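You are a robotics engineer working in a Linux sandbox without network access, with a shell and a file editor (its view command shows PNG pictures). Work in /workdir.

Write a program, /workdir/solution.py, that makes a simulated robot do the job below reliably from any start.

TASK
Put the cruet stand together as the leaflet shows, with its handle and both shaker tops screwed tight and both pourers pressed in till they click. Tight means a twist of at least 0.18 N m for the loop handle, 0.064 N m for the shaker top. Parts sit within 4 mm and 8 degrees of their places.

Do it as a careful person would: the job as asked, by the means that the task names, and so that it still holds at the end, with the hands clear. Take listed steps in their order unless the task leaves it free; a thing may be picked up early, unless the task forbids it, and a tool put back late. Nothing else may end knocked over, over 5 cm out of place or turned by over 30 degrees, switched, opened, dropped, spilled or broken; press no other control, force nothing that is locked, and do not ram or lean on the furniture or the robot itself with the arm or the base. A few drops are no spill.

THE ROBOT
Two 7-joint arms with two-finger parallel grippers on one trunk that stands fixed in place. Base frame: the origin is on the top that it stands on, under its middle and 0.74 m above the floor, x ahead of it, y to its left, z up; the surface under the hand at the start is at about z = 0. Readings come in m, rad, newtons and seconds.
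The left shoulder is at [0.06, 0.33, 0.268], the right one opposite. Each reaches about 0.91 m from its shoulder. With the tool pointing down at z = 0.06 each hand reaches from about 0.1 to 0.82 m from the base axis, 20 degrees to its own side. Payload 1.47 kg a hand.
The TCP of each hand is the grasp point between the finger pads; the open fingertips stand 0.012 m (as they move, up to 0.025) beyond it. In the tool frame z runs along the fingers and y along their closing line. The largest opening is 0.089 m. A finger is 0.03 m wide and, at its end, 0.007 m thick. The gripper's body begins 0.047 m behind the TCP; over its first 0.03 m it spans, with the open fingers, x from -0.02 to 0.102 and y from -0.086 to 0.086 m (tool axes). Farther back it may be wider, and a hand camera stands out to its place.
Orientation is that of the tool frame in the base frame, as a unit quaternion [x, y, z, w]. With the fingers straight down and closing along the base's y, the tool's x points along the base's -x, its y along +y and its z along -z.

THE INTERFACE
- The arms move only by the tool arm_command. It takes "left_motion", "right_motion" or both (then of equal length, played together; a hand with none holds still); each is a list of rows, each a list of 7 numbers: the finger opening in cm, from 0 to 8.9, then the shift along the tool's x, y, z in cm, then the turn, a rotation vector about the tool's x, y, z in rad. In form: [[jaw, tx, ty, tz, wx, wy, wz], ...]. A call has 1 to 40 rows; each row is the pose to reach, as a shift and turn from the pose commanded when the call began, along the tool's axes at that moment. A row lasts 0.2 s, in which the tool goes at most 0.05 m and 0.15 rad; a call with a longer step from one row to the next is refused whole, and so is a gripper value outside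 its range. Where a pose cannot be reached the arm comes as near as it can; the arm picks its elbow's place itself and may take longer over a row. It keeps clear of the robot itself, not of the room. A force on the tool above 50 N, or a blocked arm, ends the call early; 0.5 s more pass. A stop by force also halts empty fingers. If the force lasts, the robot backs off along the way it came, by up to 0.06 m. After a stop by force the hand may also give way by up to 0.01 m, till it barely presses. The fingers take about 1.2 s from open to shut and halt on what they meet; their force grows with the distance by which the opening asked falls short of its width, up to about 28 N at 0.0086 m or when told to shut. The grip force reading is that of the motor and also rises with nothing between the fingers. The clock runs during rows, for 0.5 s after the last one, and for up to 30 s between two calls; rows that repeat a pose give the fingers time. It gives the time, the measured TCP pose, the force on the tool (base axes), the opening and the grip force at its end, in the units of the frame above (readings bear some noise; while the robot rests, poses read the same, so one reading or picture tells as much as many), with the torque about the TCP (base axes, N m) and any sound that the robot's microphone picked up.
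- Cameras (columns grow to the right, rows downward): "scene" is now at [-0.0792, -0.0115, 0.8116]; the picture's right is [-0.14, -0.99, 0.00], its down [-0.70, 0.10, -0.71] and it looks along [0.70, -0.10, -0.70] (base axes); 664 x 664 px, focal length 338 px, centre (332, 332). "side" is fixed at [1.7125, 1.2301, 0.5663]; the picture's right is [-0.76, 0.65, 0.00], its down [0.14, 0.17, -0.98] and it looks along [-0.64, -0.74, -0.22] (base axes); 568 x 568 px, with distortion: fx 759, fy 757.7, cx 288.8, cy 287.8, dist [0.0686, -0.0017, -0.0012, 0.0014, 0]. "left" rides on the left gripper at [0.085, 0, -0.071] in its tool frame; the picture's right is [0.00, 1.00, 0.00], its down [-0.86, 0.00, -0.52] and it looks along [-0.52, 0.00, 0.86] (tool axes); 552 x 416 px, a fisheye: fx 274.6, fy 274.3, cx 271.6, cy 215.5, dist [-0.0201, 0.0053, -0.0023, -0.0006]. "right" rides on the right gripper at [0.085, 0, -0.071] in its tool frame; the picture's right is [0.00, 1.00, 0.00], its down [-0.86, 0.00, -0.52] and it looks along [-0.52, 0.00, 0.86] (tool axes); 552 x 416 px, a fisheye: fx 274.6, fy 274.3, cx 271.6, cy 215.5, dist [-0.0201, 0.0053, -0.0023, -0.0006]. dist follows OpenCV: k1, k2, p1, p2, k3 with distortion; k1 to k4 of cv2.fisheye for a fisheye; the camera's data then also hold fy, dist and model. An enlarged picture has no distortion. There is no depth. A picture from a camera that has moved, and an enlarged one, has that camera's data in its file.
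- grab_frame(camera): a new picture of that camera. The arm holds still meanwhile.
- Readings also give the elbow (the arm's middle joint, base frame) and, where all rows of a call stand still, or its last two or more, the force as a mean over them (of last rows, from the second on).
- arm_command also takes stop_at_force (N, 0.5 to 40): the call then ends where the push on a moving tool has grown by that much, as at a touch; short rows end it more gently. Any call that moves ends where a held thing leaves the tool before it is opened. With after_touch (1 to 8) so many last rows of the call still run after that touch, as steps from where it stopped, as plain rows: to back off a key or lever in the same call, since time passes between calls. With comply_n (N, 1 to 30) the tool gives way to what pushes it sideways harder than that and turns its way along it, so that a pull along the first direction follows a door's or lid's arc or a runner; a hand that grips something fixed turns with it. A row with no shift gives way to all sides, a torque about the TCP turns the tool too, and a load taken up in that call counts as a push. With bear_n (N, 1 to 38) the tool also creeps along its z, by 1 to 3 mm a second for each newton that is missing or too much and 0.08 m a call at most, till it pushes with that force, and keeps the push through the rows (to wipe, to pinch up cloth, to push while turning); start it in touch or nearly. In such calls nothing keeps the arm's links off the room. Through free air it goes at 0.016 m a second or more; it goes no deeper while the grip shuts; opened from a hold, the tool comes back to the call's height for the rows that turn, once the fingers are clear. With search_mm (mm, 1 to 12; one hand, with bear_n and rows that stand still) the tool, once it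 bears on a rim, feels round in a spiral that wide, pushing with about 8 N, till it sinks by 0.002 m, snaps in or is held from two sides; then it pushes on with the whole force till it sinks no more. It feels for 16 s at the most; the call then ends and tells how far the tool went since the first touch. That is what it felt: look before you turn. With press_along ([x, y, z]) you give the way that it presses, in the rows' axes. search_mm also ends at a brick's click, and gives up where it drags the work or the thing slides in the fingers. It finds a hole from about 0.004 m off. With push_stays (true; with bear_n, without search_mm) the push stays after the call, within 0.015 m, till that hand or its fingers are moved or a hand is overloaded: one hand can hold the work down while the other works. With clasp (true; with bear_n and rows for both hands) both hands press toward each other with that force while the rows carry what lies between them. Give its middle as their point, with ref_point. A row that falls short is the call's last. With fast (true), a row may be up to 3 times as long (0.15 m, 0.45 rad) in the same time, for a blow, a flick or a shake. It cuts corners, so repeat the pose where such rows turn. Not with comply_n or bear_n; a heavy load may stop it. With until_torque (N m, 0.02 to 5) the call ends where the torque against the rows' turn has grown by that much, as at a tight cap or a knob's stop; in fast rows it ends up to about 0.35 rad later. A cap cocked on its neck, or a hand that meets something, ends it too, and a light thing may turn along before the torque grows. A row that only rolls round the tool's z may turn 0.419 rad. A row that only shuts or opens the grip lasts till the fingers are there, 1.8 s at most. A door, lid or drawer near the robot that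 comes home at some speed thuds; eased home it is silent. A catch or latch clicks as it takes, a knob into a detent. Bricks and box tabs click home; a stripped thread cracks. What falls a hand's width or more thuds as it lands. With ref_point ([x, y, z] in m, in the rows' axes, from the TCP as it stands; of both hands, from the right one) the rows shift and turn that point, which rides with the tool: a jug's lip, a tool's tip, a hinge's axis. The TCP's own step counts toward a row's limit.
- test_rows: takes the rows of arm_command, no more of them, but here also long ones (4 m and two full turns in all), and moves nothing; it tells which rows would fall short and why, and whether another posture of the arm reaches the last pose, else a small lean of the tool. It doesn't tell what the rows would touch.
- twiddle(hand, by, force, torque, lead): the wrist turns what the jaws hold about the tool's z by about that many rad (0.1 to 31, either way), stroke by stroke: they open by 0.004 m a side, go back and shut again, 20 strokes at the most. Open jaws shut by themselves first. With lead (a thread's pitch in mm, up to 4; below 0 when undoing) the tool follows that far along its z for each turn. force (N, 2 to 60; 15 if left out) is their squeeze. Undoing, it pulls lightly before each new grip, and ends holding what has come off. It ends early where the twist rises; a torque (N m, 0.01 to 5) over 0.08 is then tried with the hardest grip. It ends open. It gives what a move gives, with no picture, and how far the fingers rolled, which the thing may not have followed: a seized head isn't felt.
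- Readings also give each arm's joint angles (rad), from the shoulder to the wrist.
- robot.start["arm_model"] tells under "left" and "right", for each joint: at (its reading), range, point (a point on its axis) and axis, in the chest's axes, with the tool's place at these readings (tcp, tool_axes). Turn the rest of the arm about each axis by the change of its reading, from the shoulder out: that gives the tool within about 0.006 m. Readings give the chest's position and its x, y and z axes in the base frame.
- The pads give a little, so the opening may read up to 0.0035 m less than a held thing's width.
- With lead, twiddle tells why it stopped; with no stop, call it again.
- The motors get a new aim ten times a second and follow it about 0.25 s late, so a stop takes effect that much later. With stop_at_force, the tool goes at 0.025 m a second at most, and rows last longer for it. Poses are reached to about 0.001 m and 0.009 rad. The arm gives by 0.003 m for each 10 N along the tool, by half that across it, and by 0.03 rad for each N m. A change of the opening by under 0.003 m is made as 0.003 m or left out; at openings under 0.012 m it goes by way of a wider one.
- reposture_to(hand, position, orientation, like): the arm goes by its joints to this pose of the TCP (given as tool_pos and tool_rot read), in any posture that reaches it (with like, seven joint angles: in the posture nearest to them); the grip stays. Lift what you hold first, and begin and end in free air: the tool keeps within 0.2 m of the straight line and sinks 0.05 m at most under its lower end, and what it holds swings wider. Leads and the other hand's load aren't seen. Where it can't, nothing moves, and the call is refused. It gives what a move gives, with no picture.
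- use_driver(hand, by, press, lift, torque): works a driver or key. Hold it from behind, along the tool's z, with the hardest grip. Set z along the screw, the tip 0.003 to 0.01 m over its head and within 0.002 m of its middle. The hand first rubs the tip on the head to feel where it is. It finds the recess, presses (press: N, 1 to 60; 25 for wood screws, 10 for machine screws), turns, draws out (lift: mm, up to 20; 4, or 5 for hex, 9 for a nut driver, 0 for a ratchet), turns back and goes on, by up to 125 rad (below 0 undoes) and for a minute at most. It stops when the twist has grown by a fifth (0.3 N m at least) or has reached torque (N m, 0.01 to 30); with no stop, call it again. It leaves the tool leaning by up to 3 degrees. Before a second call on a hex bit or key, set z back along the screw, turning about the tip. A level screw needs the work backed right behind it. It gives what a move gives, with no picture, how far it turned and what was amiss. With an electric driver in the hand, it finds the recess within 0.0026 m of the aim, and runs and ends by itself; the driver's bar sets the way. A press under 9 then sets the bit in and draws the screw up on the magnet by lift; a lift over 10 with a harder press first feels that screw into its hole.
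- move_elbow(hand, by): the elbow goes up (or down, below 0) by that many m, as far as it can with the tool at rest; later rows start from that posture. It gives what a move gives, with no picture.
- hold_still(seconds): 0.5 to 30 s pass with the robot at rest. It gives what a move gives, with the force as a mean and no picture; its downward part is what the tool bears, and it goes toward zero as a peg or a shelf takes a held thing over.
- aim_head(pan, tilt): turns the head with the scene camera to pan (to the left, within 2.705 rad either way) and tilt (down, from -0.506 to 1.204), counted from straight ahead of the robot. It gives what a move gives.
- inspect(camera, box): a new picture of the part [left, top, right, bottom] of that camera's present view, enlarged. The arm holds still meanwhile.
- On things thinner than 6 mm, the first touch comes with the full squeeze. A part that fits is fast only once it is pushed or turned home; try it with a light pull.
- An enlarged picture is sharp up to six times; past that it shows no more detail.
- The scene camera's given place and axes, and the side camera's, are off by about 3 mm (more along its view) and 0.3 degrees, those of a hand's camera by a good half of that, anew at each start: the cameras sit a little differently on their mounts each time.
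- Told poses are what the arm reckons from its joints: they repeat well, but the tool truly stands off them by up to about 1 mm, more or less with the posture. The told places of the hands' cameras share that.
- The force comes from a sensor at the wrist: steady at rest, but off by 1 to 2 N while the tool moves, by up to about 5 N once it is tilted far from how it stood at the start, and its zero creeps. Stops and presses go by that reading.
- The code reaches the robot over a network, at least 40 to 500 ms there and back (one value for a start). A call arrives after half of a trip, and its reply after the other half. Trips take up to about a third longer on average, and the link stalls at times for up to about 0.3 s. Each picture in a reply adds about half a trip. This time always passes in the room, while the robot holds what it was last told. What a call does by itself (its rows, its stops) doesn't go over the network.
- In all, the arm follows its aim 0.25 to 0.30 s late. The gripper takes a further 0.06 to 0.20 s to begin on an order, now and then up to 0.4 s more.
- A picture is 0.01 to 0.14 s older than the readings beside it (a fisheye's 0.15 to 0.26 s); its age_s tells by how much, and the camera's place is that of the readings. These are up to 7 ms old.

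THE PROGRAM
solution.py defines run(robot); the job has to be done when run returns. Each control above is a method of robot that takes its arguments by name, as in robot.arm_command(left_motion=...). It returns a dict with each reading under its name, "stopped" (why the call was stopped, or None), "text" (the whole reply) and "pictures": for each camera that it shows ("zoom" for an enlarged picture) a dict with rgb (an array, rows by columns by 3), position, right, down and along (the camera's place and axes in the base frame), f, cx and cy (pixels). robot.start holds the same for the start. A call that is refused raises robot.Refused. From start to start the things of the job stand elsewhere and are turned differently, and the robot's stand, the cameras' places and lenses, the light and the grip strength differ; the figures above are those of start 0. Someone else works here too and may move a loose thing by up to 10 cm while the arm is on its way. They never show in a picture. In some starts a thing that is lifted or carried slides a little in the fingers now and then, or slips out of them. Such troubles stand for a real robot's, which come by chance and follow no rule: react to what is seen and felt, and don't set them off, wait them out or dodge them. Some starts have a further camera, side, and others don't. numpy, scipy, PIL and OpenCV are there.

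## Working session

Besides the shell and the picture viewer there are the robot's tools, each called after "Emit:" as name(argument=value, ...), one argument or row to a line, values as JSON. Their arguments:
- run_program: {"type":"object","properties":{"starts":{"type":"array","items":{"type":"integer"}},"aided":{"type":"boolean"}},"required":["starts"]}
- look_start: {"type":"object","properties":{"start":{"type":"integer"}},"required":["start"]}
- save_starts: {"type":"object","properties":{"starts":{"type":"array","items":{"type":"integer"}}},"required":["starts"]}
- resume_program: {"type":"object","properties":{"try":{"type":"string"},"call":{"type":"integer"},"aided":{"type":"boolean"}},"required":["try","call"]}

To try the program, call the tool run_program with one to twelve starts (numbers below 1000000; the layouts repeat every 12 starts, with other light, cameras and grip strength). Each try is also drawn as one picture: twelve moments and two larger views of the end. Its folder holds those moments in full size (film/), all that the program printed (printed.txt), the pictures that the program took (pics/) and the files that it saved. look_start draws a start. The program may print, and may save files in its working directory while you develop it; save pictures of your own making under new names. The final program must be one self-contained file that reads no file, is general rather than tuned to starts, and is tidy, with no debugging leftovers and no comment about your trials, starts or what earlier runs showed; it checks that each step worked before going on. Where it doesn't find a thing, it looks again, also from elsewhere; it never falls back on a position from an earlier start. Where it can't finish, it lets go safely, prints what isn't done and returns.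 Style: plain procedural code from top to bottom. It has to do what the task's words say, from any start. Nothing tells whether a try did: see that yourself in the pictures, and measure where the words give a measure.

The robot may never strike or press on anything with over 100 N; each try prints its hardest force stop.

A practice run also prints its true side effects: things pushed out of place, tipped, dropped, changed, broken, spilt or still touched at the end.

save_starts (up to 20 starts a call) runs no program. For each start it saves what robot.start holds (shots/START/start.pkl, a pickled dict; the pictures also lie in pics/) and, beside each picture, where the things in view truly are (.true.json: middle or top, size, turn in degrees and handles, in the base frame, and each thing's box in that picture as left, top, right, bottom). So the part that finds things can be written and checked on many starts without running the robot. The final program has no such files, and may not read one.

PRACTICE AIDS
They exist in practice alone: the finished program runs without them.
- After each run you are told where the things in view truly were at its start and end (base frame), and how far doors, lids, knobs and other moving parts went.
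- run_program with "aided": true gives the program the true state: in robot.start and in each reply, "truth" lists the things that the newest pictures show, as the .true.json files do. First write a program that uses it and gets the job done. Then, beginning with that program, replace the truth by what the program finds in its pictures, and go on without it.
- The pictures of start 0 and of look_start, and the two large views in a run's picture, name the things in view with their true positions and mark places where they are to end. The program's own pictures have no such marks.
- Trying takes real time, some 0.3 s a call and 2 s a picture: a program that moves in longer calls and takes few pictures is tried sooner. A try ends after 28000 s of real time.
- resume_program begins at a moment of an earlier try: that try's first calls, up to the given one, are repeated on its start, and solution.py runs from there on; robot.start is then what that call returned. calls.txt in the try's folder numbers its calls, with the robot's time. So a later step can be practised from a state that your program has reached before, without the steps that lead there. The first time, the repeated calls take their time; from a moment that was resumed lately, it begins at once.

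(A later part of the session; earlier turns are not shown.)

```bash
cd /workdir; cat dev/p/4_see.py; cat dev/p/5_find.py
```

```text
# ---------------------------------------------------------------- outlines and how well a picture shows them

def rim(radius, z, front, back=None, x=0.0, y=0.0):
    """A round edge. It shows where the face `front` is turned to the eye, and the face `back` away from it.

    A face is given by its normal: 0 outward, 90 up, 180 inward. An edge is a set of rows, each with a point,
    the edge's direction, an offset across the line of sight, and two normals that must face the eye.
    """
    out = circle(radius, 0, step=2 + radius / 10) / radius
    normals = [out * np.cos(a) + [0, 0, np.sin(a)] for a in np.radians([front, front if back is None else back + 180])]
    return np.hstack([out * radius + [x, y, z], np.cross([0, 0, 1], out), 0 * out[:, :1], *normals])


def ridge(a, b, normal=(0, 0, 1), offset=0.0, step=3):
    """A straight edge from a to b."""
    points, along = line(a, b, step), np.subtract(b, a) / np.linalg.norm(np.subtract(b, a))
    return np.array([[*p, *along, offset, *normal, *normal] for p in (points[1:] + points[:-1]) / 2])


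def ridges(corners, step=3):
    return np.vstack([ridge(a, b, step=step) for a, b in zip(corners, corners[1:])])


def flanks(radius, a, b):
    """The two outlines of a round bar from a to b; a and b may be plain heights on the axis."""
    a, b = [p if np.ndim(p) else (0, 0, p) for p in (a, b)]
    return np.vstack([ridge(a, b, (0, 0, 0), side * radius) for side in (1, -1)])


LOOP = heading(np.arange(-150, 151, 10))[:, ::-1] * 20.5 + [0, 0, 71.5]
EDGES = {
    'dish': [rim(82.6, 12, 90), rim(79.6, 12, 90), rim(77.7, 6, 180)],
    'post': [ridges(frame((4, 4), 73), 1)] + [
        ridge(p + [0, 0, 30], p + [0, 0, 72], p / 8) for p in frame((4, 4), 0)[1:]],
    'carrier': [ridges(frame((8.9, 8.9), 66.4), 2), ridges(frame((4.5, 4.5), 66.4), 2)] + [
        rim(r - inward, z, face, None, x, y) for x, y, r in RINGS.values()
        for inward, z, face in ((0, 33, 90), (2.4, 33, 90), (0, 24.8, 0), (2.3, 24.8, 180))],
    'handle': [flanks(4, a, b) for a, b in zip(LOOP, LOOP[1:])] + [flanks(7.9, 18, 46)],
    'cruet': [flanks(21, 2, 66), rim(20.5, 0, 0), rim(21, 22.3, 0), rim(21.2, 60.5, 0), rim(20.8, 68.7, 180, 90),
              rim(14.9, 76.3, 90), rim(10.5, 96, 90), rim(10.5, 110, 90), flanks(10.4, 97, 109), flanks(7, 97, 109)],
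    'shaker': [flanks(16.1, 2, 48), rim(15.2, 0, 0), rim(16.1, 12.6, 0), rim(16.1, 49.8, 0), rim(16.1, 49.6, 90, 0),
               rim(14.1, 47.4, 90), rim(12, 50.2, 90), rim(12.1, 60.2, 90), flanks(12, 51, 60)],
    'holder': [flanks(13.9, 0, 52), rim(13.8, 0, 0), rim(14, 52, 0), rim(14, 52, 90, 0), rim(13.8, 0, -90, 0)],
    'top': [flanks(16, 0, 13), rim(16, 0, 0), rim(16, 13.5, 0), rim(16, 13.5, 70, 0), rim(16, 0, -90, 0), rim(13, 0, -90)],
    'pourer': [flanks(6.7, 0, 11), flanks(11.9, 12, 23), flanks(3.2, 28, 37), flanks(2.7, 37, 45), flanks(2.1, 45, 54),
               rim(6.3, 0, 0), rim(6.3, 0, -90, 0), rim(11.8, 12, 0), rim(11.8, 12, -90, 0), rim(11.8, 23.4, 0),
               rim(11.8, 23.4, 75, 0)],
    'socket': [rim(11.5, 12, 90), rim(7.5, 12, 90), rim(11.5, 0, 0)],
    'tray': [ridges(frame(TRAY_HALF, 18), 12)],
    'leaflet': [ridges([(97, -210, 0), (97, 210, 0), (-53, 210, 265), (-53, -210, 265), (97, -210, 0)], 12),
                ridges([(60, -210, 0), (-96, -210, 0), (-96, 210, 0), (60, 210, 0)], 12)],
}
# Where the coloured things show their colour, and that colour as logarithms of red/green, green/blue and brightness.
PAINT = {
    'cruet': [rim(21, 30, 0), rim(21, 42, 0), rim(9, 74, 90)], 'shaker': [rim(16, 20, 0), rim(16, 27, 0)],
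    'holder': [rim(14, 6, 0), rim(14, 16, 0), rim(14, 26, 0)], 'top': [rim(8, 17, 90), rim(8, 0, -90), rim(16, 7, 0)],
    'pourer': [rim(12, 18, 0), rim(7, 6, 0), rim(9, 25, 90)], 'socket': [rim(9.5, 12, 90)],
    'tray': [ridges(frame(TRAY_HALF - 20, 4), 40)], 'cloth': [ridge((-1, 0, 20), (1, 0, 20))],
}
COLOUR = {'oil': (0.17, 1, 4.55), 'vinegar': (0.72, 0, 4.2), 'salt': (0.02, 0.1, 4.9), 'pepper': (0.12, 0.25, 3.6),
          'holder': (-0.4, -0.05, 3.9), 'top': (0.03, 0.09, 4.7), 'pourer': (0.03, 0.08, 3.9),
          'tray': (-0.24, 0.22, 4.5), 'socket': (-0.3, 0.21, 4.3)}


def edges(name):
    """A thing's edges. Once the carrier sits on the dish, the dish is known by both."""
    model = np.vstack(EDGES[shape(name)])
    if name == 'dish' and fitted:
        model = np.vstack([model, edges('carrier') + DISH_FLOOR * np.eye(13)[2]])
    return model


def project(view, points):
    """Columns and rows of the points in the picture."""
    seen = (points - view['eye']) @ view['axes']
    depth = np.maximum(seen[..., 2], 1)
    return view['f'] * seen[..., 0] / depth + view['cx'], view['f'] * seen[..., 1] / depth + view['cy']


def prepare(picture):
    """A picture with its camera in mm, and its edges as thin lines that carry their doubled direction."""
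    tone = cv2.GaussianBlur(np.sqrt(picture['rgb'].astype(np.float32) + 8), (0, 0), 1.0)
    gx, gy = cv2.Sobel(tone, -1, 1, 0), cv2.Sobel(tone, -1, 0, 1)
    strength = gx ** 2 + gy ** 2
    channel = strength.argmax(2)[..., None]
    dx, dy = [(1000 * np.take_along_axis(g, channel, 2)[..., 0]).astype(np.int16) for g in (gx, gy)]
    thin = cv2.Canny(dx, dy, 0, 0, L2gradient=True) > 0
    strength = strength.sum(2)
    weight = thin / (strength + 25 * np.percentile(strength, 30) + 0.5)
    lines = np.dstack([(gx ** 2 - gy ** 2).sum(2), 2 * (gx * gy).sum(2)]) * weight[..., None]
    return dict(rgb=cv2.GaussianBlur(picture['rgb'], (0, 0), 1.0), lines={0: lines.astype(np.float32)},
                eye=1000 * np.array(picture['position']), axes=camera_axes(picture),
                f=picture['f'], cx=picture['cx'], cy=picture['cy'])


def photo(hand, place, size):
    """An enlarged picture from the hand's camera of what lies within size of the place."""
    lens = state['lens'][hand]
    tcp, tool = measured(hand)
    ray = ((place - tcp) @ tool - lens['eye']) @ lens['axes']
    aside = np.linalg.norm(ray[:2]) + 1e-6
    half = min(lens['size'].min() // 2, int(lens['f'] * np.arctan(size / np.linalg.norm(ray))))
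    centre = np.clip(lens['centre'] + lens['f'] * np.arctan2(aside, ray[2]) * ray[:2] / aside, half, lens['size'] - half)
    box = [int(edge) for edge in (*(centre - half), *(centre + half))]
    view = prepare(call('inspect', camera=hand, box=box)['pictures']['zoom'])
    view['eye'] += tool @ lens['error']
    return view


def sample(image, columns, rows):
    return cv2.remap(image, columns.astype(np.float32), rows.astype(np.float32), cv2.INTER_LINEAR)


def outline(view, model, poses):
    """For each pose and edge point: its column and row, its doubled direction, and how much it shows."""
    spin = turn(poses[:, 3], poses[:, 4])
    to_camera = (view['axes'].T @ spin).astype(np.float32)
    point, along, front, back = [
        np.moveaxis((to_camera.reshape(-1, 3) @ model[:, i:i + 3].T.astype(np.float32)).reshape(len(poses), 3, -1), 1, 0)
        for i in (0, 3, 7, 10)]
    ray = point + ((poses[:, :3] - view['eye']) @ view['axes']).T[..., None].astype(np.float32)
    shows = ((ray * front).sum(0) <= 0) & ((ray * back).sum(0) <= 0)
    radius = model[:, 6].astype(np.float32)
    if radius.any():
        near = ray - along * (ray * along).sum(0)
        apart = np.maximum((near ** 2).sum(0), 1)
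        shows &= apart > radius ** 2
        ray += (np.cross(along, near, axis=0) * np.sqrt(np.abs(apart - radius ** 2)) - near * radius) * (radius / apart)
    x, y = ray[:2] / np.maximum(ray[2], 1)
    dx, dy = along[0] - x * along[2], along[1] - y * along[2]
    length = np.sqrt(dx ** 2 + dy ** 2) + 1e-6
    columns, rows = view['f'] * x + view['cx'], view['f'] * y + view['cy']
    shows &= (np.minimum(columns, rows) > 0) & (columns < view['rgb'].shape[1] - 1) & (rows < view['rgb'].shape[0] - 1)
    return columns, rows, np.stack([dy ** 2 - dx ** 2, -2 * dx * dy], -1) / length[..., None] ** 2, shows * length


def match(views, model, poses, slack):
    """For each pose, the share of the outline that the pictures show to within about slack mm."""
    found, total, shown = np.zeros((3, len(poses)))
    middles = poses[:, :3] + turn(poses[:, 3], poses[:, 4]) @ model[:, :3].mean(0)
    reach = np.ptp(model[:, :3], axis=0).max() / 2
    for view in views:
        distance = np.linalg.norm(middles - view['eye'], axis=1)
        half = np.array(view['rgb'].shape[1::-1])[:, None] / 2
        inside = np.flatnonzero((np.abs(project(view, middles) - half) < half + reach * view['f'] / distance).all(0))
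        if not len(inside):
            continue
        blur = 1.4 ** max(0, round(np.log(slack * view['f'] / distance[inside].mean()) / np.log(1.4)))
        if blur not in view['lines']:
            view['lines'][blur] = cv2.GaussianBlur(view['lines'][0], (0, 0), blur) * 2.5 * blur
        for part in np.array_split(inside, 1 + len(inside) * len(model) // 50000):
            columns, rows, direction, weight = outline(view, model, poses[part])
            fit = np.minimum(np.einsum('nmi,nmi->nm', sample(view['lines'][blur], columns, rows), direction), 1)
            found[part] += (fit * weight).sum(1) / distance[part] ** 4
            total[part] += weight.sum(1) / distance[part] ** 4
            shown[part] += weight.sum(1)
    return found / (total + 1e-20) * np.minimum(1, shown / (0.35 * len(model)))


def colours(views, name, poses):
    """The mean colour that the pictures show where the thing would show its own."""
    found, total = np.zeros((len(poses), 3)), np.full((len(poses), 1), 1e-3)
    paint = np.vstack(PAINT[shape(name)])
    spin = turn(poses[:, 3], poses[:, 4]).transpose(0, 2, 1)
    for view in views:
        ray = view['eye'] - poses[:, None, :3] - paint[:, :3] @ spin
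        columns, rows, _, shows = outline(view, paint, poses)
        weight = (shows > 0) * ((ray * (paint[:, 7:10] @ spin)).sum(-1) / (ray ** 2).sum(-1) * 400) ** 2
        found += (np.log(sample(view['rgb'], columns, rows) + 8.0) * weight[..., None]).sum(1)
        total += weight.sum(1, keepdims=True)
    return found / total @ np.array([[1, 0, 1 / 3], [-1, 1, 1 / 3], [0, -1, 1 / 3]])


def nearest(view, points):
    """A picture of how far from the eye the body with these points is; infinite where it is not."""
    depths = (points - view['eye']) @ view['axes'][:, 2]
    spots = np.column_stack([*np.clip(project(view, points), -999, 9999), depths])[depths > 20]
    picture = np.full(view['rgb'].shape[:2], 1e6, np.float32)
    for column, row, depth in spots[np.argsort(-spots[:, 2])]:
        cv2.circle(picture, (int(column), int(row)), int(4 * view['f'] / depth + 0.5), depth, -1)
    return picture


def in_sight(view, model, pose, cover):
    """The edges at this pose that the body with the points `cover` does not hide."""
    columns, rows, _, _ = outline(view, model, pose[None])
    depths = (placed(model[:, :3], pose) - view['eye']) @ view['axes'][:, 2]
    shown = sample(nearest(view, cover), columns, rows)[0] > depths - 5
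    return model[shown] if shown.mean() > 0.15 else model


def climb(rate, pose, moves, size, least=0.05):
    """The pose near this one that rates best. It tries mixes of the moves, in ever smaller sizes."""
    mixes = grid(*[[0, -1, 1]] * len(moves)) @ np.array(moves, float)
    for _ in range(60):
        rates = rate(pose + size * mixes, max(size, 0.35))
        pose = pose + size * mixes[np.argmax(rates)]
        if np.argmax(rates) == 0:
            size /= 2
            if size < least:
                break
    return pose, rates.max()


# ---------------------------------------------------------------- finding things

# The ways in which a thing can rest, as (height of its foot, tilt); the usual way comes first.
RESTS = {'cruet': [(0, 0), (21, 90)], 'shaker': [(0, 0), (16, 90)], 'holder': [(0, 0), (14, 90)],
         'top': [(0, 0), (18, 180), (16, 90)], 'pourer': [(12, 90), (0, 0)], 'handle': [(0, 0), (8, 93)]}
MIDDLE = {'cruet': 40, 'shaker': 28, 'holder': 28, 'handle': 48, 'top': 9, 'pourer': 18}
# The things to look for. The plainest come first, and then no longer mislead the search for the others.
SOUGHT = ('tray 1', 'tray 2', 'dish', 'carrier', 'oil', 'vinegar', 'pepper', 'salt', 'socket 1', 'socket 2',
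          'handle', 'top 1', 'top 2', 'holder', 'pourer 1', 'pourer 2')


def middle(name, poses):
    poses = np.asarray(poses)
    return poses[..., :3] + MIDDLE.get(shape(name), 10) * turn(poses[..., 3], poses[..., 4])[..., 2]


def is_round(name, tilt):
    """Whether the thing looks the same at any yaw."""
    turns = shape(name) in ('carrier', 'handle', 'tray', 'leaflet') or name == 'dish' and fitted
    return not turns and not 5 < tilt < 175


def rating(views, name, poses, slack):
    """How well the pictures show the thing at each pose, by its outline and its colour."""
    rates = match(views, edges(name), poses, slack)
    if name.split()[0] in COLOUR:
        gap = np.linalg.norm((colours(views, name, poses) - COLOUR[name.split()[0]]) / [0.15, 0.3, 0.5], axis=1)
        rates -= 0.12 * np.clip(gap - 1.2, 0, 3)
    return rates


def refine(views, name, model, pose, size, slack):
    """The best pose near this one, resting in the same way, and how well its outline shows."""
    moves = [[1, 0, 0, 0, 0], [0, 1, 0, 0, 0]]
    if not is_round(name, pose[4]):
        by = 0.4 if shape(name) in ('tray', 'leaflet') else 1.5
        moves.append([*np.cross(middle(name, pose) - pose[:3], [0, 0, np.radians(by)]), by, 0])
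    if shape(name) == 'pourer' and pose[4] > 5:
        moves.append([0, 0, MIDDLE['pourer'] * np.radians(3), 0, 3])
    return climb(lambda poses, step: match(views, model, poses, max(step, slack)), pose, moves, size, slack / 4)


def scan(views, name, poses, step):
    """The best pose near any of these, which lie about step apart, and its rating."""
    model = edges(name)
    for thin, keep in ((len(model) // 24 | 1, max(3000, len(poses) // 30)), (len(model) // 70 | 1, 1500)):
        poses = poses[np.argsort(-match(views, model[::thin], poses, step * 0.6))[:keep]]
    rates = rating(views, name, poses, step * 0.6)
    found = []
    for _ in range(5):
        best = poses[np.argmax(rates)]
        found.append(refine(views, name, model, best, step / 2, step / 4)[0])
        rates[(np.linalg.norm(poses[:, :3] - best[:3], axis=1) < 2.5 * step) & (np.abs(wrap(poses[:, 3] - best[3])) < 25)] = -1
    rates = rating(views, name, np.array(found), step / 4)
    return found[np.argmax(rates)], rates.max()


def search(views, name):
    """Searches the whole table for the thing, in each way that it can rest."""
    step = {'tray': 12, 'dish': 6, 'carrier': 5}.get(shape(name), 4)
    places = grid(np.arange(340, 770, step), np.arange(-680, 720, step), [0], [0], [0])
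    if shape(name) not in ('tray', 'dish'):
        places[:, 2] = floor(places)
    found = []
    for height, tilt in RESTS.get(shape(name), [(0, 0)]):
        yaws = np.arange(0, 180, 4) if shape(name) == 'tray' else np.arange(0, 360, 12)
        poses = grid([0], [0], [height], [0] if is_round(name, tilt) else yaws, [tilt])
        poses[:, :2] -= middle(name, poses)[:, :2]
        pose, rate = scan(views, name, (places[:, None] + poses).reshape(-1, 5), step)
        found.append((pose, rate - 0.05 * len(found)))
        if rate > 0.5 and shape(name) != 'top':
            break
    return max(found, key=lambda item: item[1])


def note(name, pose):
    """Notes where a thing is. The dish takes what is fitted on it along."""
    if name == 'dish':
        for part in fitted:
            by = pose[3] - things[name][3]
            things[part] = np.array([*placed(things[part][:3] - things[name][:3], [*pose[:3], by, 0]), things[part][3] + by, 0])
    things[name] = pose


def blank(views, points):
    """Wipes out the edges near these points, which a thing that has been found accounts for."""
    for view in views:
        free = nearest(view, points) > 1e5
        if not free.all():
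            view['lines'] = {0: view['lines'][0] * free[..., None]}


def find_cloth(views):
    """Points over a heap of red cloth, which is taken to rise steeply from its edge."""
    xs, ys = np.arange(250, 800, 6), np.arange(-800, 1000, 6)
    places = grid(xs, ys, [0], [0], [0])
    colour = colours(views, 'cloth', places)
    red = ((colour[:, 0] > 0.4) & (colour[:, 1] < 0.35)).reshape(len(xs), len(ys)).astype(np.uint8)
    red = cv2.morphologyEx(red, cv2.MORPH_OPEN, cv2.getStructuringElement(cv2.MORPH_ELLIPSE, (15, 15)))
    places[:, 2] = np.minimum(7 * cv2.distanceTransform(red, cv2.DIST_L2, 3).ravel(), 140)
    return places[places[:, 2] > 0, :3]


def find_leaflet():
    """The leaflet stands next to the arms; the head's camera looks down on it."""
    call('aim_head', pan=0, tilt=1.2)
    rows, columns = state['robot'].start['pictures']['scene']['rgb'].shape[:2]
    box = [columns // 5, rows // 5, columns * 4 // 5, rows * 4 // 5]
    view = prepare(call('inspect', camera='scene', box=box)['pictures']['zoom'])
    poses = grid(np.arange(100, 320, 8), np.arange(-400, 400, 8), [0], np.arange(-20, 21, 2), [0])
    pose, rate = scan([view], 'leaflet', poses, 8)
    if rate > 0.3:
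        things['leaflet'] = pose


def account_for(views, name, pose):
    note(name, pose)
    for part in [name] + fitted * (name == 'dish'):
        if shape(part) != 'tray':
            blank(views, placed(skin(part), things[part]))


def identify(views):
    """Checks in these pictures that each thing is where it was, and searches for the others. Returns the missing parts."""
    state['cloth'] = find_cloth(views)
    if len(state['cloth']):
        blank(views, state['cloth'] * [1, 1, 0])
    unknown, missing = [], []
    for name in SOUGHT:
        if name not in fitted:
            pose, rate = refine(views, name, edges(name), things[name], 2, 1) if name in things else (None, 0)
            account_for(views, name, pose) if rate > 0.4 else unknown.append(name)
    for name in unknown:
        pose, rate = search(views, name)
        account_for(views, name, pose) if rate > 0.3 else missing.append(name)
    return [name for name in missing if name in PARTS]


def survey():
    """Looks down on the table with both hands. What is not found is looked for again from elsewhere."""
    if 'leaflet' not in things:
        find_leaflet()
    for shift in ([0, 0, 0, 0, 0], [50, 40, -30, 0, 0], [-30, -40, 0, 0, 10]):
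        views = []
        for hand in HANDS:
            use(hand)
            for y in (100, 290, 480):
                travel(hand, station(hand, y) + shift)
                for x, aside in grid([455, 620], [-120, 120]):
                    views.append(photo(hand, np.array([x, state['pose'][hand][1] + aside, 0]), 135))
        missing = identify(views)
        if not missing:
            return
    raise RuntimeError(f'the {missing[0]} is nowhere to be seen')


def fingers(hand):
    """Points in and on the fingers as they stand."""
    tcp, tool = measured(hand)
    return hand_skin(hand_boxes(width(hand) + 4)[:2], 6) @ tool.T + tcp


def locate(view, name, cover):
    """The pose of a thing in a close picture, near where it was, and its rating."""
    pose = things[name]
    model = in_sight(view, edges(name), pose, cover)
    shifts = np.arange(-8, 9, 2)
    poses = pose + grid(shifts, shifts, [0], [0] if is_round(name, pose[4]) else np.arange(-12, 13, 3), [0])
    return refine([view], name, model, poses[np.argmax(match([view], model, poses, 1.2))], 1, 0.4)
```

```bash
cd /workdir; cat dev/p/5_task.py; cat dev/p/6_run.py; cat dev/p/4z_aided.py
```

```text
# ---------------------------------------------------------------- taking and setting down

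# For each kind of thing: the height over its foot that the pads reach down to, its width there,
# the fingers' opening, and the pitches of the hand in the order of preference.
GRIP = {
    'dish': (50, 8, 40, [0]), 'carrier': (43, 18, 40, [0]), 'handle': (51, 8, 40, [0]),
    'holder': (36, 28, 40, [30, -30, 20, -20]), 'shaker': (36, 32, 44, [30, -30, 20, -20]),
    'top': (2, 32, 44, [30, -30]), 'cruet': (98, 21, 34, [0]), 'pourer': (0, 24, 34, [45]),
}
# Holds on a lying pourer from straight above: width, opening, places along its axis, and depth under its axis.
POURER_HOLDS = [(24, 32, (18, 11, 25, 5, 31), 3), (6, 14, (43, 48), 3), (14, 20, (-4, -8), 2.5),
                (24, 34, (18,), -1.3), (5, 14, (54,), 1)]
AROUND = np.arange(0, 360, 10.0)


def grips(hand, name, pose, pitch):
    """The hand's poses that hold the thing, were it at this pose."""
    kind = shape(name)
    yaws = {'dish': pose[3] + AROUND[::9], 'carrier': pose[3] + AROUND[::9], 'handle': pose[3] + AROUND[::18]}.get(kind, AROUND)
    height = pose[2] + GRIP[kind][0] + (27.7 if pitch else 25)
    return within_wrist(hand, [[pose[0], pose[1], height, yaw, pitch] for yaw in yaws])


def best(hand, poses, opening, points):
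    """The pose with the most room, and that room. Among roomy poses the wrist's middle is preferred."""
    gaps = merit(hand, poses, opening, points)
    i = np.argmax(np.minimum(gaps, 12) - np.abs(poses[:, 3] - middle_yaw(hand, poses)) / 100 - np.arange(len(poses)) / 1000)
    return poses[i], gaps[i]


def hold(hand, name):
    """Notes that the hand holds the thing where both are now."""
    place, axes = measured(hand)
    pose = things[name]
    state['held'][hand] = name, axes.T @ (pose[:3] - place), axes.T @ turn(pose[3], pose[4])


def take(hand, name, options, sizes=None):
    """Looks at the thing from close by, and shuts the fingers on it at the best of options(pose)."""
    width, opening = sizes or GRIP[shape(name)][1:3]
    use(hand)
    for _ in range(5):
        grip, gap = best(hand, options(things[name]), opening, obstacles(name))
        print('   take',name,np.round(grip).tolist(),round(gap,1),opening)
        if gap < 0.5:
            raise RuntimeError(f'no way to take the {name}')
        state['jaw'][hand] = opening
        travel(hand, raised(grip, 60))
        look(hand, name)
        poses = options(things[name])
        near = poses[np.argmin(np.linalg.norm(poses - grip, axis=1))]
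        if np.abs(near - grip).max() > 10:
            continue
        glide(hand, raised(near, 35))
        move(hand, near, step=6, stop_at_force=6)
        if actual(hand)[2] < near[2] + 2 and abs(set_jaws(hand, 0) - width) < 3:
            state['opening'] = opening
            return hold(hand, name)
        set_jaws(hand, opening)
        glide(hand, raised(near, 60))
    raise RuntimeError(f'the {name} could not be taken')


def carrying_to(hand, pose, yaw, pitch):
    """The hand's pose, at this yaw and pitch, that brings the foot of what it holds to the place."""
    foot = tool_axes([0, 0, 0, yaw, pitch]) @ state['held'][hand][1]
    return np.array([*(np.asarray(pose)[:3] - foot), yaw, pitch])


def held_pose(hand):
    """The pose of what the hand holds."""
    _, place, axes = state['held'][hand]
    tcp, tool = measured(hand)
    axes = tool @ axes
    tilt = np.degrees(np.arccos(min(1, axes[2, 2])))
    toward = axes[:, 2] if tilt > 45 else axes[:, 0]
    return np.array([*(tcp + tool @ place), np.degrees(np.arctan2(toward[1], toward[0])), tilt * (tilt > 45)])


def release(hand):
    """Opens the fingers, notes where the thing is left and lifts the hand off it."""
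    things[state['held'][hand][0]] = held_pose(hand)
    set_jaws(hand, state['opening'])
    state['held'][hand] = None
    glide(hand, raised(actual(hand), 60), step=15)


def seat(hand, goal, entry):
    """Lowers what the hand holds to the goal. It meets its seat entry mm higher, and feels for it if it has to."""
    glide(hand, raised(goal, entry + 6))
    move(hand, raised(goal, -3), step=3, stop_at_force=5)
    return actual(hand)[2] - goal[2]


def ring_pose(name):
    return np.array([*placed(np.array([*RINGS[name][:2], 0]), things['carrier']), 0, 0])


# ---------------------------------------------------------------- the stand as a whole

def on_stand():
    return [n for n, p in things.items() if np.linalg.norm(p[:2] - things['dish'][:2]) < 75]


def turn_things(by):
    axis = things['dish'][:3] * [1, 1, 0]
    for name in on_stand():
        pose = things[name]
        things[name] = np.array([*(turn(by, 0) @ (pose[:3] - axis) + axis), pose[3] + by, pose[4]])


def turn_stand(hand, by):
    """Lifts the stand just off the table by its handle, and turns it."""
    def options(pose):
        poses = grips(hand, 'handle', pose, 0)
        return poses[[np.argmin(np.abs(poses[:, 3] + by / 2 - middle_yaw(hand, pose)))]]
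    take(hand, 'handle', options)
    start = state['pose'][hand]
    move(hand, raised(start, 9), step=3)
    move(hand, raised(start, 9) + [0, 0, 0, by, 0], swing=6)
    move(hand, raised(start, -3) + [0, 0, 0, by, 0], step=2)
    turn_things(by)
    release(hand)
    look(hand, 'dish', *[n for n in on_stand() if n != 'dish'])


def present(hand, rate, enough):
    """Turns the stand, if need be, till rate() finds enough room for the work at hand."""
    rates, kept = [], dict(things)
    for by in sorted(range(-160, 181, 20), key=abs):
        turn_things(by)
        rates.append((min(rate(), enough), -abs(by), by))
        things.update(kept)
        if rates[-1][0] >= enough:
            break
    by = max(rates)[2]
    print('   present',[(round(r[0]),r[2]) for r in rates])
    for part in range(int(np.ceil(abs(by) / 120))):
        turn_stand(hand, by / np.ceil(abs(by) / 120))


# ---------------------------------------------------------------- the steps

def nearer_hand(name):
    return min(HANDS, key=lambda hand: np.linalg.norm(things[name][:2] - shoulder(hand)[:2]))


def place_dish():
    hand = nearer_hand('dish')
    points = obstacles('dish')
    tree = cKDTree(points[points[:, 2] < 30, :2])
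    spots = np.array([[x, y] for x in range(470, 561, 10) for y in range(-200, 201, 10)], float)
    cost = np.linalg.norm(spots - [500, 10], axis=1) + 10 * np.maximum(0, 112 - tree.query(spots)[0])
    spot = spots[np.argmin(cost)]
    take(hand, 'dish', lambda pose: grips(hand, 'dish', pose, 0))
    goal = carrying_to(hand, [*spot, 0], state['pose'][hand][3] + wrap(10 - things['dish'][3], 90), 0)
    glide(hand, raised(state['pose'][hand], 10), step=10)
    glide(hand, raised(goal, 10), step=20)
    seat(hand, goal, 0)
    release(hand)
    look(hand, 'dish')
    for hand in (hand, HANDS[hand == 'left']):
        calibrate(hand)


def calibrate(hand):
    use(hand)
    for yaw in middle_yaw(hand, things['dish']) + np.array([-110, 0, 110]):
        travel(hand, [*things['dish'][:2], 150, yaw, 0])
        look(hand, 'dish')


def fit_carrier():
    hand = nearer_hand('carrier')
    facing = 190 + wrap(things['dish'][3] - 190, 90)
    def options(pose):
        poses = grips(hand, 'carrier', pose, 0)
        ends = poses[:, 3] + wrap(facing - pose[3])
        return poses[np.abs(ends - middle_yaw(hand, things['dish'])) < 140]
    take(hand, 'carrier', options)
    yaw = state['pose'][hand][3] + wrap(facing - things['carrier'][3])
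    travel(hand, carrying_to(hand, raised(things['dish'], 115), yaw, 0))
    look(hand, 'dish')
    yaw += wrap(things['dish'][3] - facing, 90)
    print('   seat', seat(hand, carrying_to(hand, raised(things['dish'], DISH_FLOOR), yaw, 0), 82))
    release(hand)
    look(hand, 'dish', 'carrier')


def fit_handle():
    hand = nearer_hand('handle')
    take(hand, 'handle', lambda pose: grips(hand, 'handle', pose, 0))
    middle = middle_yaw(hand, things['dish'])
    yaw = middle + wrap(things['carrier'][3] + 20 - middle, 180)
    travel(hand, carrying_to(hand, raised(things['dish'], 115), yaw, 0))
    look(hand, 'dish', 'carrier')
    goal = carrying_to(hand, raised(things['dish'], 78), yaw, 0)
    rest, free = reading(hand, 'ft_force'), reading(hand, 'ft_torque')[2]
    print('   seat', seat(hand, goal, 10))
    for stroke in range(12):
        move(hand, raised(goal, -2))
        goal[2:4] = goal[2] - (goal[3] - middle + 90) / 360, middle - 90
        if move(hand, raised(goal, -2), until_torque=0.1):
            break
        move(hand, goal)
        set_jaws(hand, 68)
        goal[3] = middle + 90
        glide(hand, goal, swing=23)
        set_jaws(hand, 0)
    push(hand, [0, 0, 5], rest)
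    for _ in range(15):
        send(hand, state['pose'][hand] - [0, 0, 0, 3, 0])
        twist = reading(hand, 'ft_torque')[2] - free
        if twist > (0.5 if 4 < wrap(state['pose'][hand][3] - things['carrier'][3], 180) < 20 else 0.28):
            break
    print('   TWIST',stroke,twist)
    set_jaws(hand, 14)
    release(hand)
    look(hand, 'dish', 'carrier', 'handle')


def plan_setting(hand, name, pose, but=()):
    """The hand's pose that sets the thing at the pose, at a pitch at which it can be taken too, and the room."""
    _, _, opening, pitches = GRIP[shape(name)]
    plans = []
    for pitch in pitches:
        goal, gap = best(hand, grips(hand, name, pose, pitch), opening, obstacles(name, *but))
        if gap > 0:
            gap = min(gap, best(hand, grips(hand, name, things[name], pitch), opening, obstacles(name))[1])
        plans.append((min(gap, 5), -len(plans), goal))
        if gap >= 5:
            break
    gap, _, goal = max(plans)
    return goal, gap


def fill_ring(name):
    hand = nearer_hand(name)
    present(hand, lambda: plan_setting(hand, name, ring_pose(name), ['carrier'])[1], 4)
    goal, _ = plan_setting(hand, name, ring_pose(name), ['carrier'])
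    take(hand, name, lambda pose: grips(hand, name, pose, goal[4]))
    travel(hand, carrying_to(hand, raised(ring_pose(name), 55), *goal[3:]))
    look(hand, 'dish', 'carrier')
    print('   seat', seat(hand, carrying_to(hand, ring_pose(name), *goal[3:]), 32))
    release(hand)
    look(hand, name)


def stroke_range(hand, name, shaker):
    """The widest run of poses, counter-clockwise, through which the hand can turn a top on the shaker."""
    runs = [[]]
    for pitch in GRIP['top'][3]:
        poses = grips(hand, name, raised(things[shaker], 52), pitch)
        poses = poses[np.argsort(poses[:, 3])]
        runs.append([])
        for pose, gap in zip(poses, merit(hand, poses, 40, obstacles(name, shaker), lift=14)):
            runs[-1].append(pose) if gap > 2.5 else runs.append([])
    return max(runs, key=len)


def fit_top(name, shaker):
    hand = nearer_hand(name)
    present(hand, lambda: len(stroke_range(hand, name, shaker)), 9)
    run = np.array(stroke_range(hand, name, shaker))
    first, span, pitch = run[-1, 3], run[-1, 3] - run[0, 3], run[0, 4]
    entry, gap = best(hand, run, 44, obstacles(name, shaker))
    print('   stroke',first,span,pitch,entry[3],gap)
    take(hand, name, lambda pose: grips(hand, name, pose, pitch))
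    travel(hand, carrying_to(hand, raised(things[shaker], 85), entry[3], pitch) + [*(22 * heading(entry[3])), 0, 0] * np.array(pitch > 0))
    look(hand, shaker)
    goal = carrying_to(hand, raised(things[shaker], 56), entry[3], pitch)
    glide(hand, raised(goal, 25))
    rest = reading(hand, 'ft_force')
    print('   seat', seat(hand, goal, 6))
    turned = 0
    while turned < 1300:
        move(hand, raised(state['pose'][hand], -8))
        stopped = move(hand, [*state['pose'][hand][:3], first - span, pitch], until_torque=0.09)
        turned += goal[3] - actual(hand)[3]
        if not stopped:
            move(hand, raised(state['pose'][hand], 8))
        set_jaws(hand, 40)
        goal = np.array([*things[shaker][:2], things[shaker][2] + 88 - min(6, turned / 130), first, pitch])
        glide(hand, goal)
        set_jaws(hand, 0)
        if stopped and turned > 600:
            break
    print('   TOP',turned,stopped)
    push(hand, [0, 0, 13], rest)
    move(hand, [*state['pose'][hand][:3], min(entry[3], first - 30), pitch], swing=4)
    move(hand, raised(actual(hand), -1))
    set_jaws(hand, 40)
    glide(hand, [*goal[:3], entry[3], pitch])
    release(hand)
    look(hand, name, shaker)


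def pourer_grip(hand, pose):
    """The hand's pose that holds a lying pourer by its collar, the wrist leaning toward the spout."""
    collar = placed(np.array([0, 0, 18.0]), pose)
    return within_wrist(hand, [[*(collar + 14 * heading(pose[3]) + [0, 0, 17.2]), pose[3], 45]])


def pourer_settings(hand, cruet):
    """The hand's poses that hold a pourer upright in the cruet's neck."""
    return within_wrist(hand, [[*(things[cruet][:3] + [0, 0, 132] - 17.2 * heading(yaw)), yaw, -45] for yaw in AROUND])


def relay(hand, name):
    """Lays a pourer down again in the open, so that the hand can lean toward its spout."""
    def options(pose, places, depth):
        return within_wrist(hand, [[*(placed(np.array([0, 0, along]), pose) + [0, 0, 24.3 - depth]), pose[3] + flip, 0]
                                   for along in places for flip in (0, 180)])
    gaps = [min(2.5, best(hand, options(things[name], *where), opening, obstacles(name))[1]) for _, opening, *where in POURER_HOLDS]
    print('   relay',np.round(gaps,1))
    width, opening, *where = POURER_HOLDS[np.argmax(gaps)]
    take(hand, name, lambda pose: options(pose, *where), (width, opening))
    spots = np.array([placed(np.array([x, y, 0.0]), state['tray']) for x in range(-90, 91, 15) for y in range(-120, 121, 15)])
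    free = cKDTree(obstacles(name)[:, :2]).query(spots[:, :2])[0]
    spot = spots[np.argmax(np.minimum(free, 70) - np.linalg.norm(spots[:, :2] - [500, 250], axis=1) / 30)]
    toward = middle_yaw(hand, spot) - 90
    yaw = within_wrist(hand, [*spot, state['pose'][hand][3] + toward - things[name][3], 0])[3]
    goal = carrying_to(hand, spot + [0, 0, 12] - 18 * heading(toward), yaw, 0)
    travel(hand, raised(goal, 30))
    print('   seat', seat(hand, goal, 6))
    release(hand)
    look(hand, name)


def fit_pourer(name, cruet):
    hand = nearer_hand(name)
    if best(hand, pourer_grip(hand, things[name]), 34, obstacles(name))[1] < 3 or things[name][4] < 87:
        relay(hand, name)
    present(hand, lambda: best(hand, pourer_settings(hand, cruet), 34, obstacles(name, cruet))[1], 8)
    goal, _ = best(hand, pourer_settings(hand, cruet), 34, obstacles(name, cruet))
    take(hand, name, lambda pose: pourer_grip(hand, pose))
    travel(hand, carrying_to(hand, raised(things[cruet], 130), *goal[3:]))
    look(hand, cruet)
    print('   seat', seat(hand, carrying_to(hand, raised(things[cruet], 98), *goal[3:]), 12))
    look(hand, name, cruet)
    release(hand)
    look(hand, name, cruet)
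    poses = within_wrist(hand, [[*things[name][:2], things[cruet][2] + 124 + 25, yaw, 0] for yaw in AROUND])
    goal, gap = best(hand, poses, 12, obstacles(name, cruet))
    print('   press',goal.round(),gap)
    state['jaw'][hand] = 12
    travel(hand, raised(goal, 55))
    look(hand, name, cruet)
    goal[:2] = things[name][:2]
    glide(hand, raised(goal, 20))
    rest = reading(hand, 'ft_force')
    move(hand, raised(goal, -8), step=3, stop_at_force=4)
    for newtons in (10, 17, 24, 31, 38):
        push(hand, [0, 0, newtons], rest)
    move(hand, raised(actual(hand), 10))
    glide(hand, raised(goal, 55))
    look(hand, name, cruet)


def run(robot):
    begin(robot)
    survey()
    place_dish()
    fit_carrier()
    fit_handle()
    for name in ('holder', 'pepper', 'salt'):
        fill_ring(name)
    fit_top('top 1', 'salt')
    fit_top('top 2', 'pepper')
    for name in ('oil', 'vinegar'):
        fill_ring(name)
    fit_pourer('pourer 1', 'vinegar')
    fit_pourer('pourer 2', 'oil')
    for hand in HANDS:
        park(hand)


import sys
NAMES={'cruet stand dish':'dish','ring carrier':'carrier','oil cruet':'oil','vinegar cruet':'vinegar','salt shaker':'salt','pepper shaker':'pepper','toothpick holder':'holder','loop handle':'handle','pourer':'pourer','shaker top':'top'}
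_call=call
VERB=[1]
def call(control,**args):
    r=_call(control,**args)
    if control=='arm_command':
        h='left' if 'left_motion' in args else 'right'
        import re
        extra=[l for l in r['text'].split('\n') if not re.match(r'(time|left|right|chest|head)',l)]
        if VERB[0] or extra:
            f=sys._getframe(1); names=[]
            while f and len(names)<3:
                if f.f_code.co_name not in('send','move','glide'): names.append(f.f_code.co_name)
                f=f.f_back
            print(f"{r['time']:.0f} {'<'.join(names[:2])} {h[0]} {np.round(wrapyaw(actual(h)),1).tolist()} F{r[h+'_ft_force']} T{r[h+'_ft_torque'][2]} w{r[h+'_gripper_width']*1000:.1f} g{r[h+'_gripper_force']:.0f}",*[e[:200] for e in extra])
    return r
def true_poses(truth):
    out=[]
    for t in truth:
        n=NAMES.get(t['name'])
        if not n: continue
        c=np.array(t['centre'])*1000; L=t['size'][2]*1000
        p=np.array([*(c-turn(t['yaw'],t['tilt'])@[0,0,L/2]),t['yaw'],t['tilt']])
        if t['tilt']<10: p=np.array([c[0],c[1],t['foot_top_z'][0]*1000,t['yaw'],t['tilt']*1e-3])
        if n=='carrier': p[:3]+=turn(t['yaw'],0)@[0,8.55,0]
        out.append((n,p,c))
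    return out
def centre(name): return placed(np.array([0,0,27. if 'pourer' in name else 9]),things[name])
def snap(hand,P,size):
    p,R=measured(hand); d=(P-p)@R-[85,0,-71]; x,y,z=d[1],d@[-0.856,0,-0.517],d@[-0.517,0,0.856]
    rr=np.hypot(x,y); th=np.arctan2(rr,z); u,v=271.6+274.6*th*x/rr,215.5+274.6*th*y/rr
    half=min(207,274.6*np.arctan(size/np.linalg.norm(d))); u=np.clip(u,half,552-half); v=np.clip(v,half,416-half)
    return call('inspect',camera=hand,box=[int(u-half),int(v-half),int(u+half),int(v+half)])
KEPT=[]
def keep(pic,hand,names,truth):
    import pickle
    KEPT.append(dict(pic={k:(cv2.imencode('.png',v)[1] if k=='rgb' else v) for k,v in pic.items()},hand=hand,names=names,truth=truth,things={k:v.copy() for k,v in things.items()},held=state['held'][hand],tool=measured(hand),width=reading(hand,'gripper_width')*1000,time=state['reply']['time']))
    pickle.dump(KEPT[-1],open(f'k{len(KEPT):03d}.pkl','wb'))
def look(hand,*names):
    r=snap(hand,centre(names[0])+[0,0,20],110 if names[0] in('dish','carrier') else 55)
    truth=r['truth']+call('grab_frame',camera='scene')['truth']
    keep(r['pictures']['zoom'],hand,names,truth)
    T=true_poses(truth)
    if state['held'][hand]:
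        name,place,axes=state['held'][hand]; tcp,tool=measured(hand); foot=tcp+tool@place; ax=(tool@axes)[:,2]
        c=[t for t in T if t[0]==name.split()[0]]
        if c:
            n,p,cc=min(c,key=lambda t:np.linalg.norm(t[1][:3]-foot)); L=np.linalg.norm(cc-p[:3])
            if n=='carrier': print('   INHAND',name,np.round(p[:3]-foot,1).tolist(),'tilt',p[4])
            else: print('   INHAND',name,np.round(cc-(foot+ax*L),1).tolist(),'tilt',p[4],round(np.degrees(np.arccos(min(1,ax[2])))))
    for name in names:
        c=[t for t in T if t[0]==name.split()[0]]
        if not c: print('   not seen',name); continue
        n,p,cc=min(c,key=lambda t:np.linalg.norm(t[2]-centre(name)))
        if n=='pourer' and p[4]>45: p=pourer_dir([prepare(r['pictures']['zoom'])],p,cc)
        things[name]=p; print('   LOOK',name,np.round(p,1).tolist())
    return True
def survey():
    truth=list(state['robot'].start['truth'])
    fixed['trunk']=np.array([[310-u*0.53,y,u] for u in range(0,266,15) for y in range(-480,330,15)])
    for h in HANDS:
        park(h); r=call('grab_frame',camera=h); truth+=r['truth']; keep(r['pictures'][h],h,'survey',r['truth'])
        for y in (480,270,60):
            r=snap(h,np.array([530,y*(1 if h=='left' else -1),20.]),190); keep(r['pictures']['zoom'],h,'survey',r['truth'])
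            if h=='left': VIEWS.append(prepare(r['pictures']['zoom']))
    survey_from(truth)
def survey_from(truth):
    for n,p,c in true_poses(truth):
        if n in('top','pourer'):
            if any(k.startswith(n) and np.linalg.norm(centre(k)-c)<15 for k in things): continue
            if n=='pourer' and p[4]>45 and VIEWS: p=pourer_dir(VIEWS,p,c)
            n+=' 2' if n+' 1' in things else ' 1'
        things.setdefault(n,p)
    for t in truth:
        if 'tray' in t['name']:
            c=np.array(t['centre'])*1000; k=np.array([(-1,-1),(1,-1),(1,1),(-1,1),(-1,-1)])
            edge=np.vstack([line([*a*h,0],[*b*h,0],4) for a,b in zip(k,k[1:]) for h in ((132.5,162.5),(127.5,157.5))])
            fixed[t['name']]=placed(edge,[c[0],c[1],2*c[2],t['yaw'],0])
            if t['name'][0]=='r':
                state['tray']=np.array([c[0],c[1],4,t['yaw'],0])
                for i,y in enumerate((20,100)): things[f'socket {i}']=np.array([*placed(np.array([75.,y,0]),state['tray']),0,0])
                fixed['trunk']=np.array([[c[0]-205-u*0.53,y,u] for u in range(0,266,15) for y in range(-480,330,15)])
        if 't-shirt' in t['name']:
            c=np.array(t['centre'])*1000; fixed['cloth']=np.vstack([circle(r,z,c[0]+20,c[1],8) for r,z in((110,10),(105,40),(90,70),(70,100),(40,130))])

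def wrapyaw(p): p[3]=wrap(p[3]); return p
def resume_survey():
    survey_from(list(call('grab_frame',camera='scene')['truth'])+call('grab_frame',camera='left')['truth']+call('grab_frame',camera='right')['truth'])
VIEWS=[]
def pourer_dir(views,p,c):
    P=np.array([[*(c+[dx,dy,0]-turn(y,p[4])@[0,0,27]),y,p[4]] for y in range(0,360,4) for dx in (-3,-1.5,0,1.5,3) for dy in (-3,-1.5,0,1.5,3)])
    sc=np.array([match(v,edges('pourer'),P,1) for v in views]); v=views[np.argmax(sc.max(1))]
    q,s=climb(lambda P,sl:match(v,edges('pourer'),P,sl),P[np.argmax(sc.max(0))],np.eye(5)[[0,1,3]],1,0.2)
    return np.array([*(c-turn(q[3],p[4])@[0,0,27]),q[3],p[4]])
```

```bash
cd /workdir; cat /tmp/w.txt /tmp/t.txt 2>/dev/null | cut -c1-250; ps aux | grep python | head; cat /tmp/sv.py; ls dev dev/old runs | head -80
```

```text
13 [] 126 s tray 0.83 e2 tray 0.83 e2 dish 0.87 e1 carr 0.85 e2 oil 0.68 e2 vine 0.60 e2 pepp 0.79 e2 salt 0.75 e3 sock 0.89 e2 sock 0.88 e2 hand 0.60 e3 top  0.73 e2 top  0.63 e2 hold 0.48 e3 pour 0.69 e3 T88 pour 0.55 e2 T89
    left over top 1 0.40 holder 0.23  times [4, 3, 1, 9, 1, 1, 1, 1, 1, 1, 17, 20, 16, 23, 13, 14]
18 [] 132 s tray 0.81 e1 tray 0.81 e1 dish 0.81 e1 carr 0.84 e2 oil 0.70 e1 vine 0.58 e1 pepp 0.76 e2 salt 0.77 e1 sock 0.83 e1 sock 0.77 e0 hand 0.54 e1 top  0.68 e1 top  0.54 e2 hold 0.45 e2 pour 0.64 e1 T74 pour 0.56 e2 T86
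    left over top 1 0.47 holder 0.24  times [5, 4, 1, 9, 1, 1, 1, 1, 1, 1, 20, 20, 18, 19, 16, 14]
20 [] 149 s tray 0.89 e3 tray 0.89 e3 dish 0.81 e2 carr 0.81 e3 oil 0.58 e2 vine 0.57 e3 pepp 0.67 e2 salt 0.61 e3 sock 0.68 e3 sock 0.63 e3 hand 0.53 e2 top  0.61 e3 top  0.54 e4 hold 0.39 e4 pour 0.49 e3 T85 pour 0.41 e3 T79
    left over top 1 0.41 holder 0.25  times [4, 3, 1, 9, 1, 1, 1, 1, 1, 1, 28, 29, 17, 18, 16, 19]
17 [] 132 s tray 0.81 e3 tray 0.81 e3 dish 0.78 e3 carr 0.81 e3 oil 0.68 e4 vine 0.51 e4 pepp 0.76 e4 salt 0.62 e4 sock 0.75 e4 sock 0.68 e3 hand 0.56 e3 top  0.61 e4 top  0.52 e3 hold 0.47 e4 pour 0.50 e4 T86 pour 0.46 e4 T89
    left over top 1 0.44 holder 0.25  times [4, 4, 1, 10, 1, 1, 1, 1, 1, 1, 19, 18, 17, 20, 15, 16]
agent     6116  0.0  0.0   4320  2704 ?        S    00:28   0:00 grep python
import os
os.environ.setdefault('PARTS','1_head 2_arm 3_move 4_see 5_find')
exec(open('/workdir/dev/vis.py').read())
def load_survey(path):
    S=pickle.load(open(path,'rb'))
    for s in S: s['pic']['rgb']=cv2.imdecode(s['pic']['rgb'],1)
    return S
def truth_of(S):
    tr=[t for s in S for t in s['truth']]
    T=true_poses(tr)
    for t in tr:
        if 'tray' in t['name'] or 'leaflet' in t['name']:
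            p=np.array([t['centre'][0]*1000,t['centre'][1]*1000,0,t['yaw']-90,0]); n='tray' if 'tray' in t['name'] else 'leaflet'
            if not any(m==n and np.linalg.norm(q[:2]-p[:2])<5 for m,q,_ in T): T.append((n,p,p[:3]))
    for n,p,c in list(T):
        if n=='handle': T.append(('mount',p*[1,1,1,0,0],p[:3]))
        if n=='tray' and p[1]>0:
            for y in (20,100):
                q=placed(np.array([75.,y,4]),p+[0,0,0,90,0]); T.append(('socket',np.array([*q,0,0]),q))
    return T
def err(T,name,pose):
    k=name.split()[0]; c=pose[:3]+turn(pose[3],pose[4])[:,2]*(27 if k=='pourer' else 0)
    cand=[(np.linalg.norm((c-(cc if k=='pourer' else p[:3]))[:2]),p) for n,p,cc in T if n==k]
    if not cand: return 999,0
    d,p=min(cand,key=lambda a:a[0]); return d,(wrap(pose[3]-p[3],{'carrier':360}.get(k,180)) if k in('carrier','handle','tray','leaflet') else 0)
dev:
acc.py
build.sh
cal.pkl
cal.py
geo.py
kin.py
leaf.pkl
lib0.py
lib1.py
log.sh
mont.py
off.py
old
p
sub.py
vis.py

dev/old:
1_head.py
2_arm.py
3_move.py
4_see.py
4z_aided.py
5_task.py
6_run.py

runs:
002_start0
003_start0
004_start0
005_start0
005_start1
005_start10
005_start11
005_start2
005_start3
005_start4
005_start5
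005_start6
005_start7
005_start8
005_start9
006_start3
007_start3
008_start3
009_start3
010_start3
011_start3
012_start3
013_start3
014_start3
015_start3
016_start3
017_start3
018_start3
019_start0
019_start1
019_start10
019_start11
019_start2
019_start3
019_start4
019_start5
019_start6
019_start7
019_start8
019_start9
020_start4
021_start4
022_start4
023_start4
024_start4
025_start4
026_start0
026_start1
026_start10
026_start11
026_start2
026_start3
```

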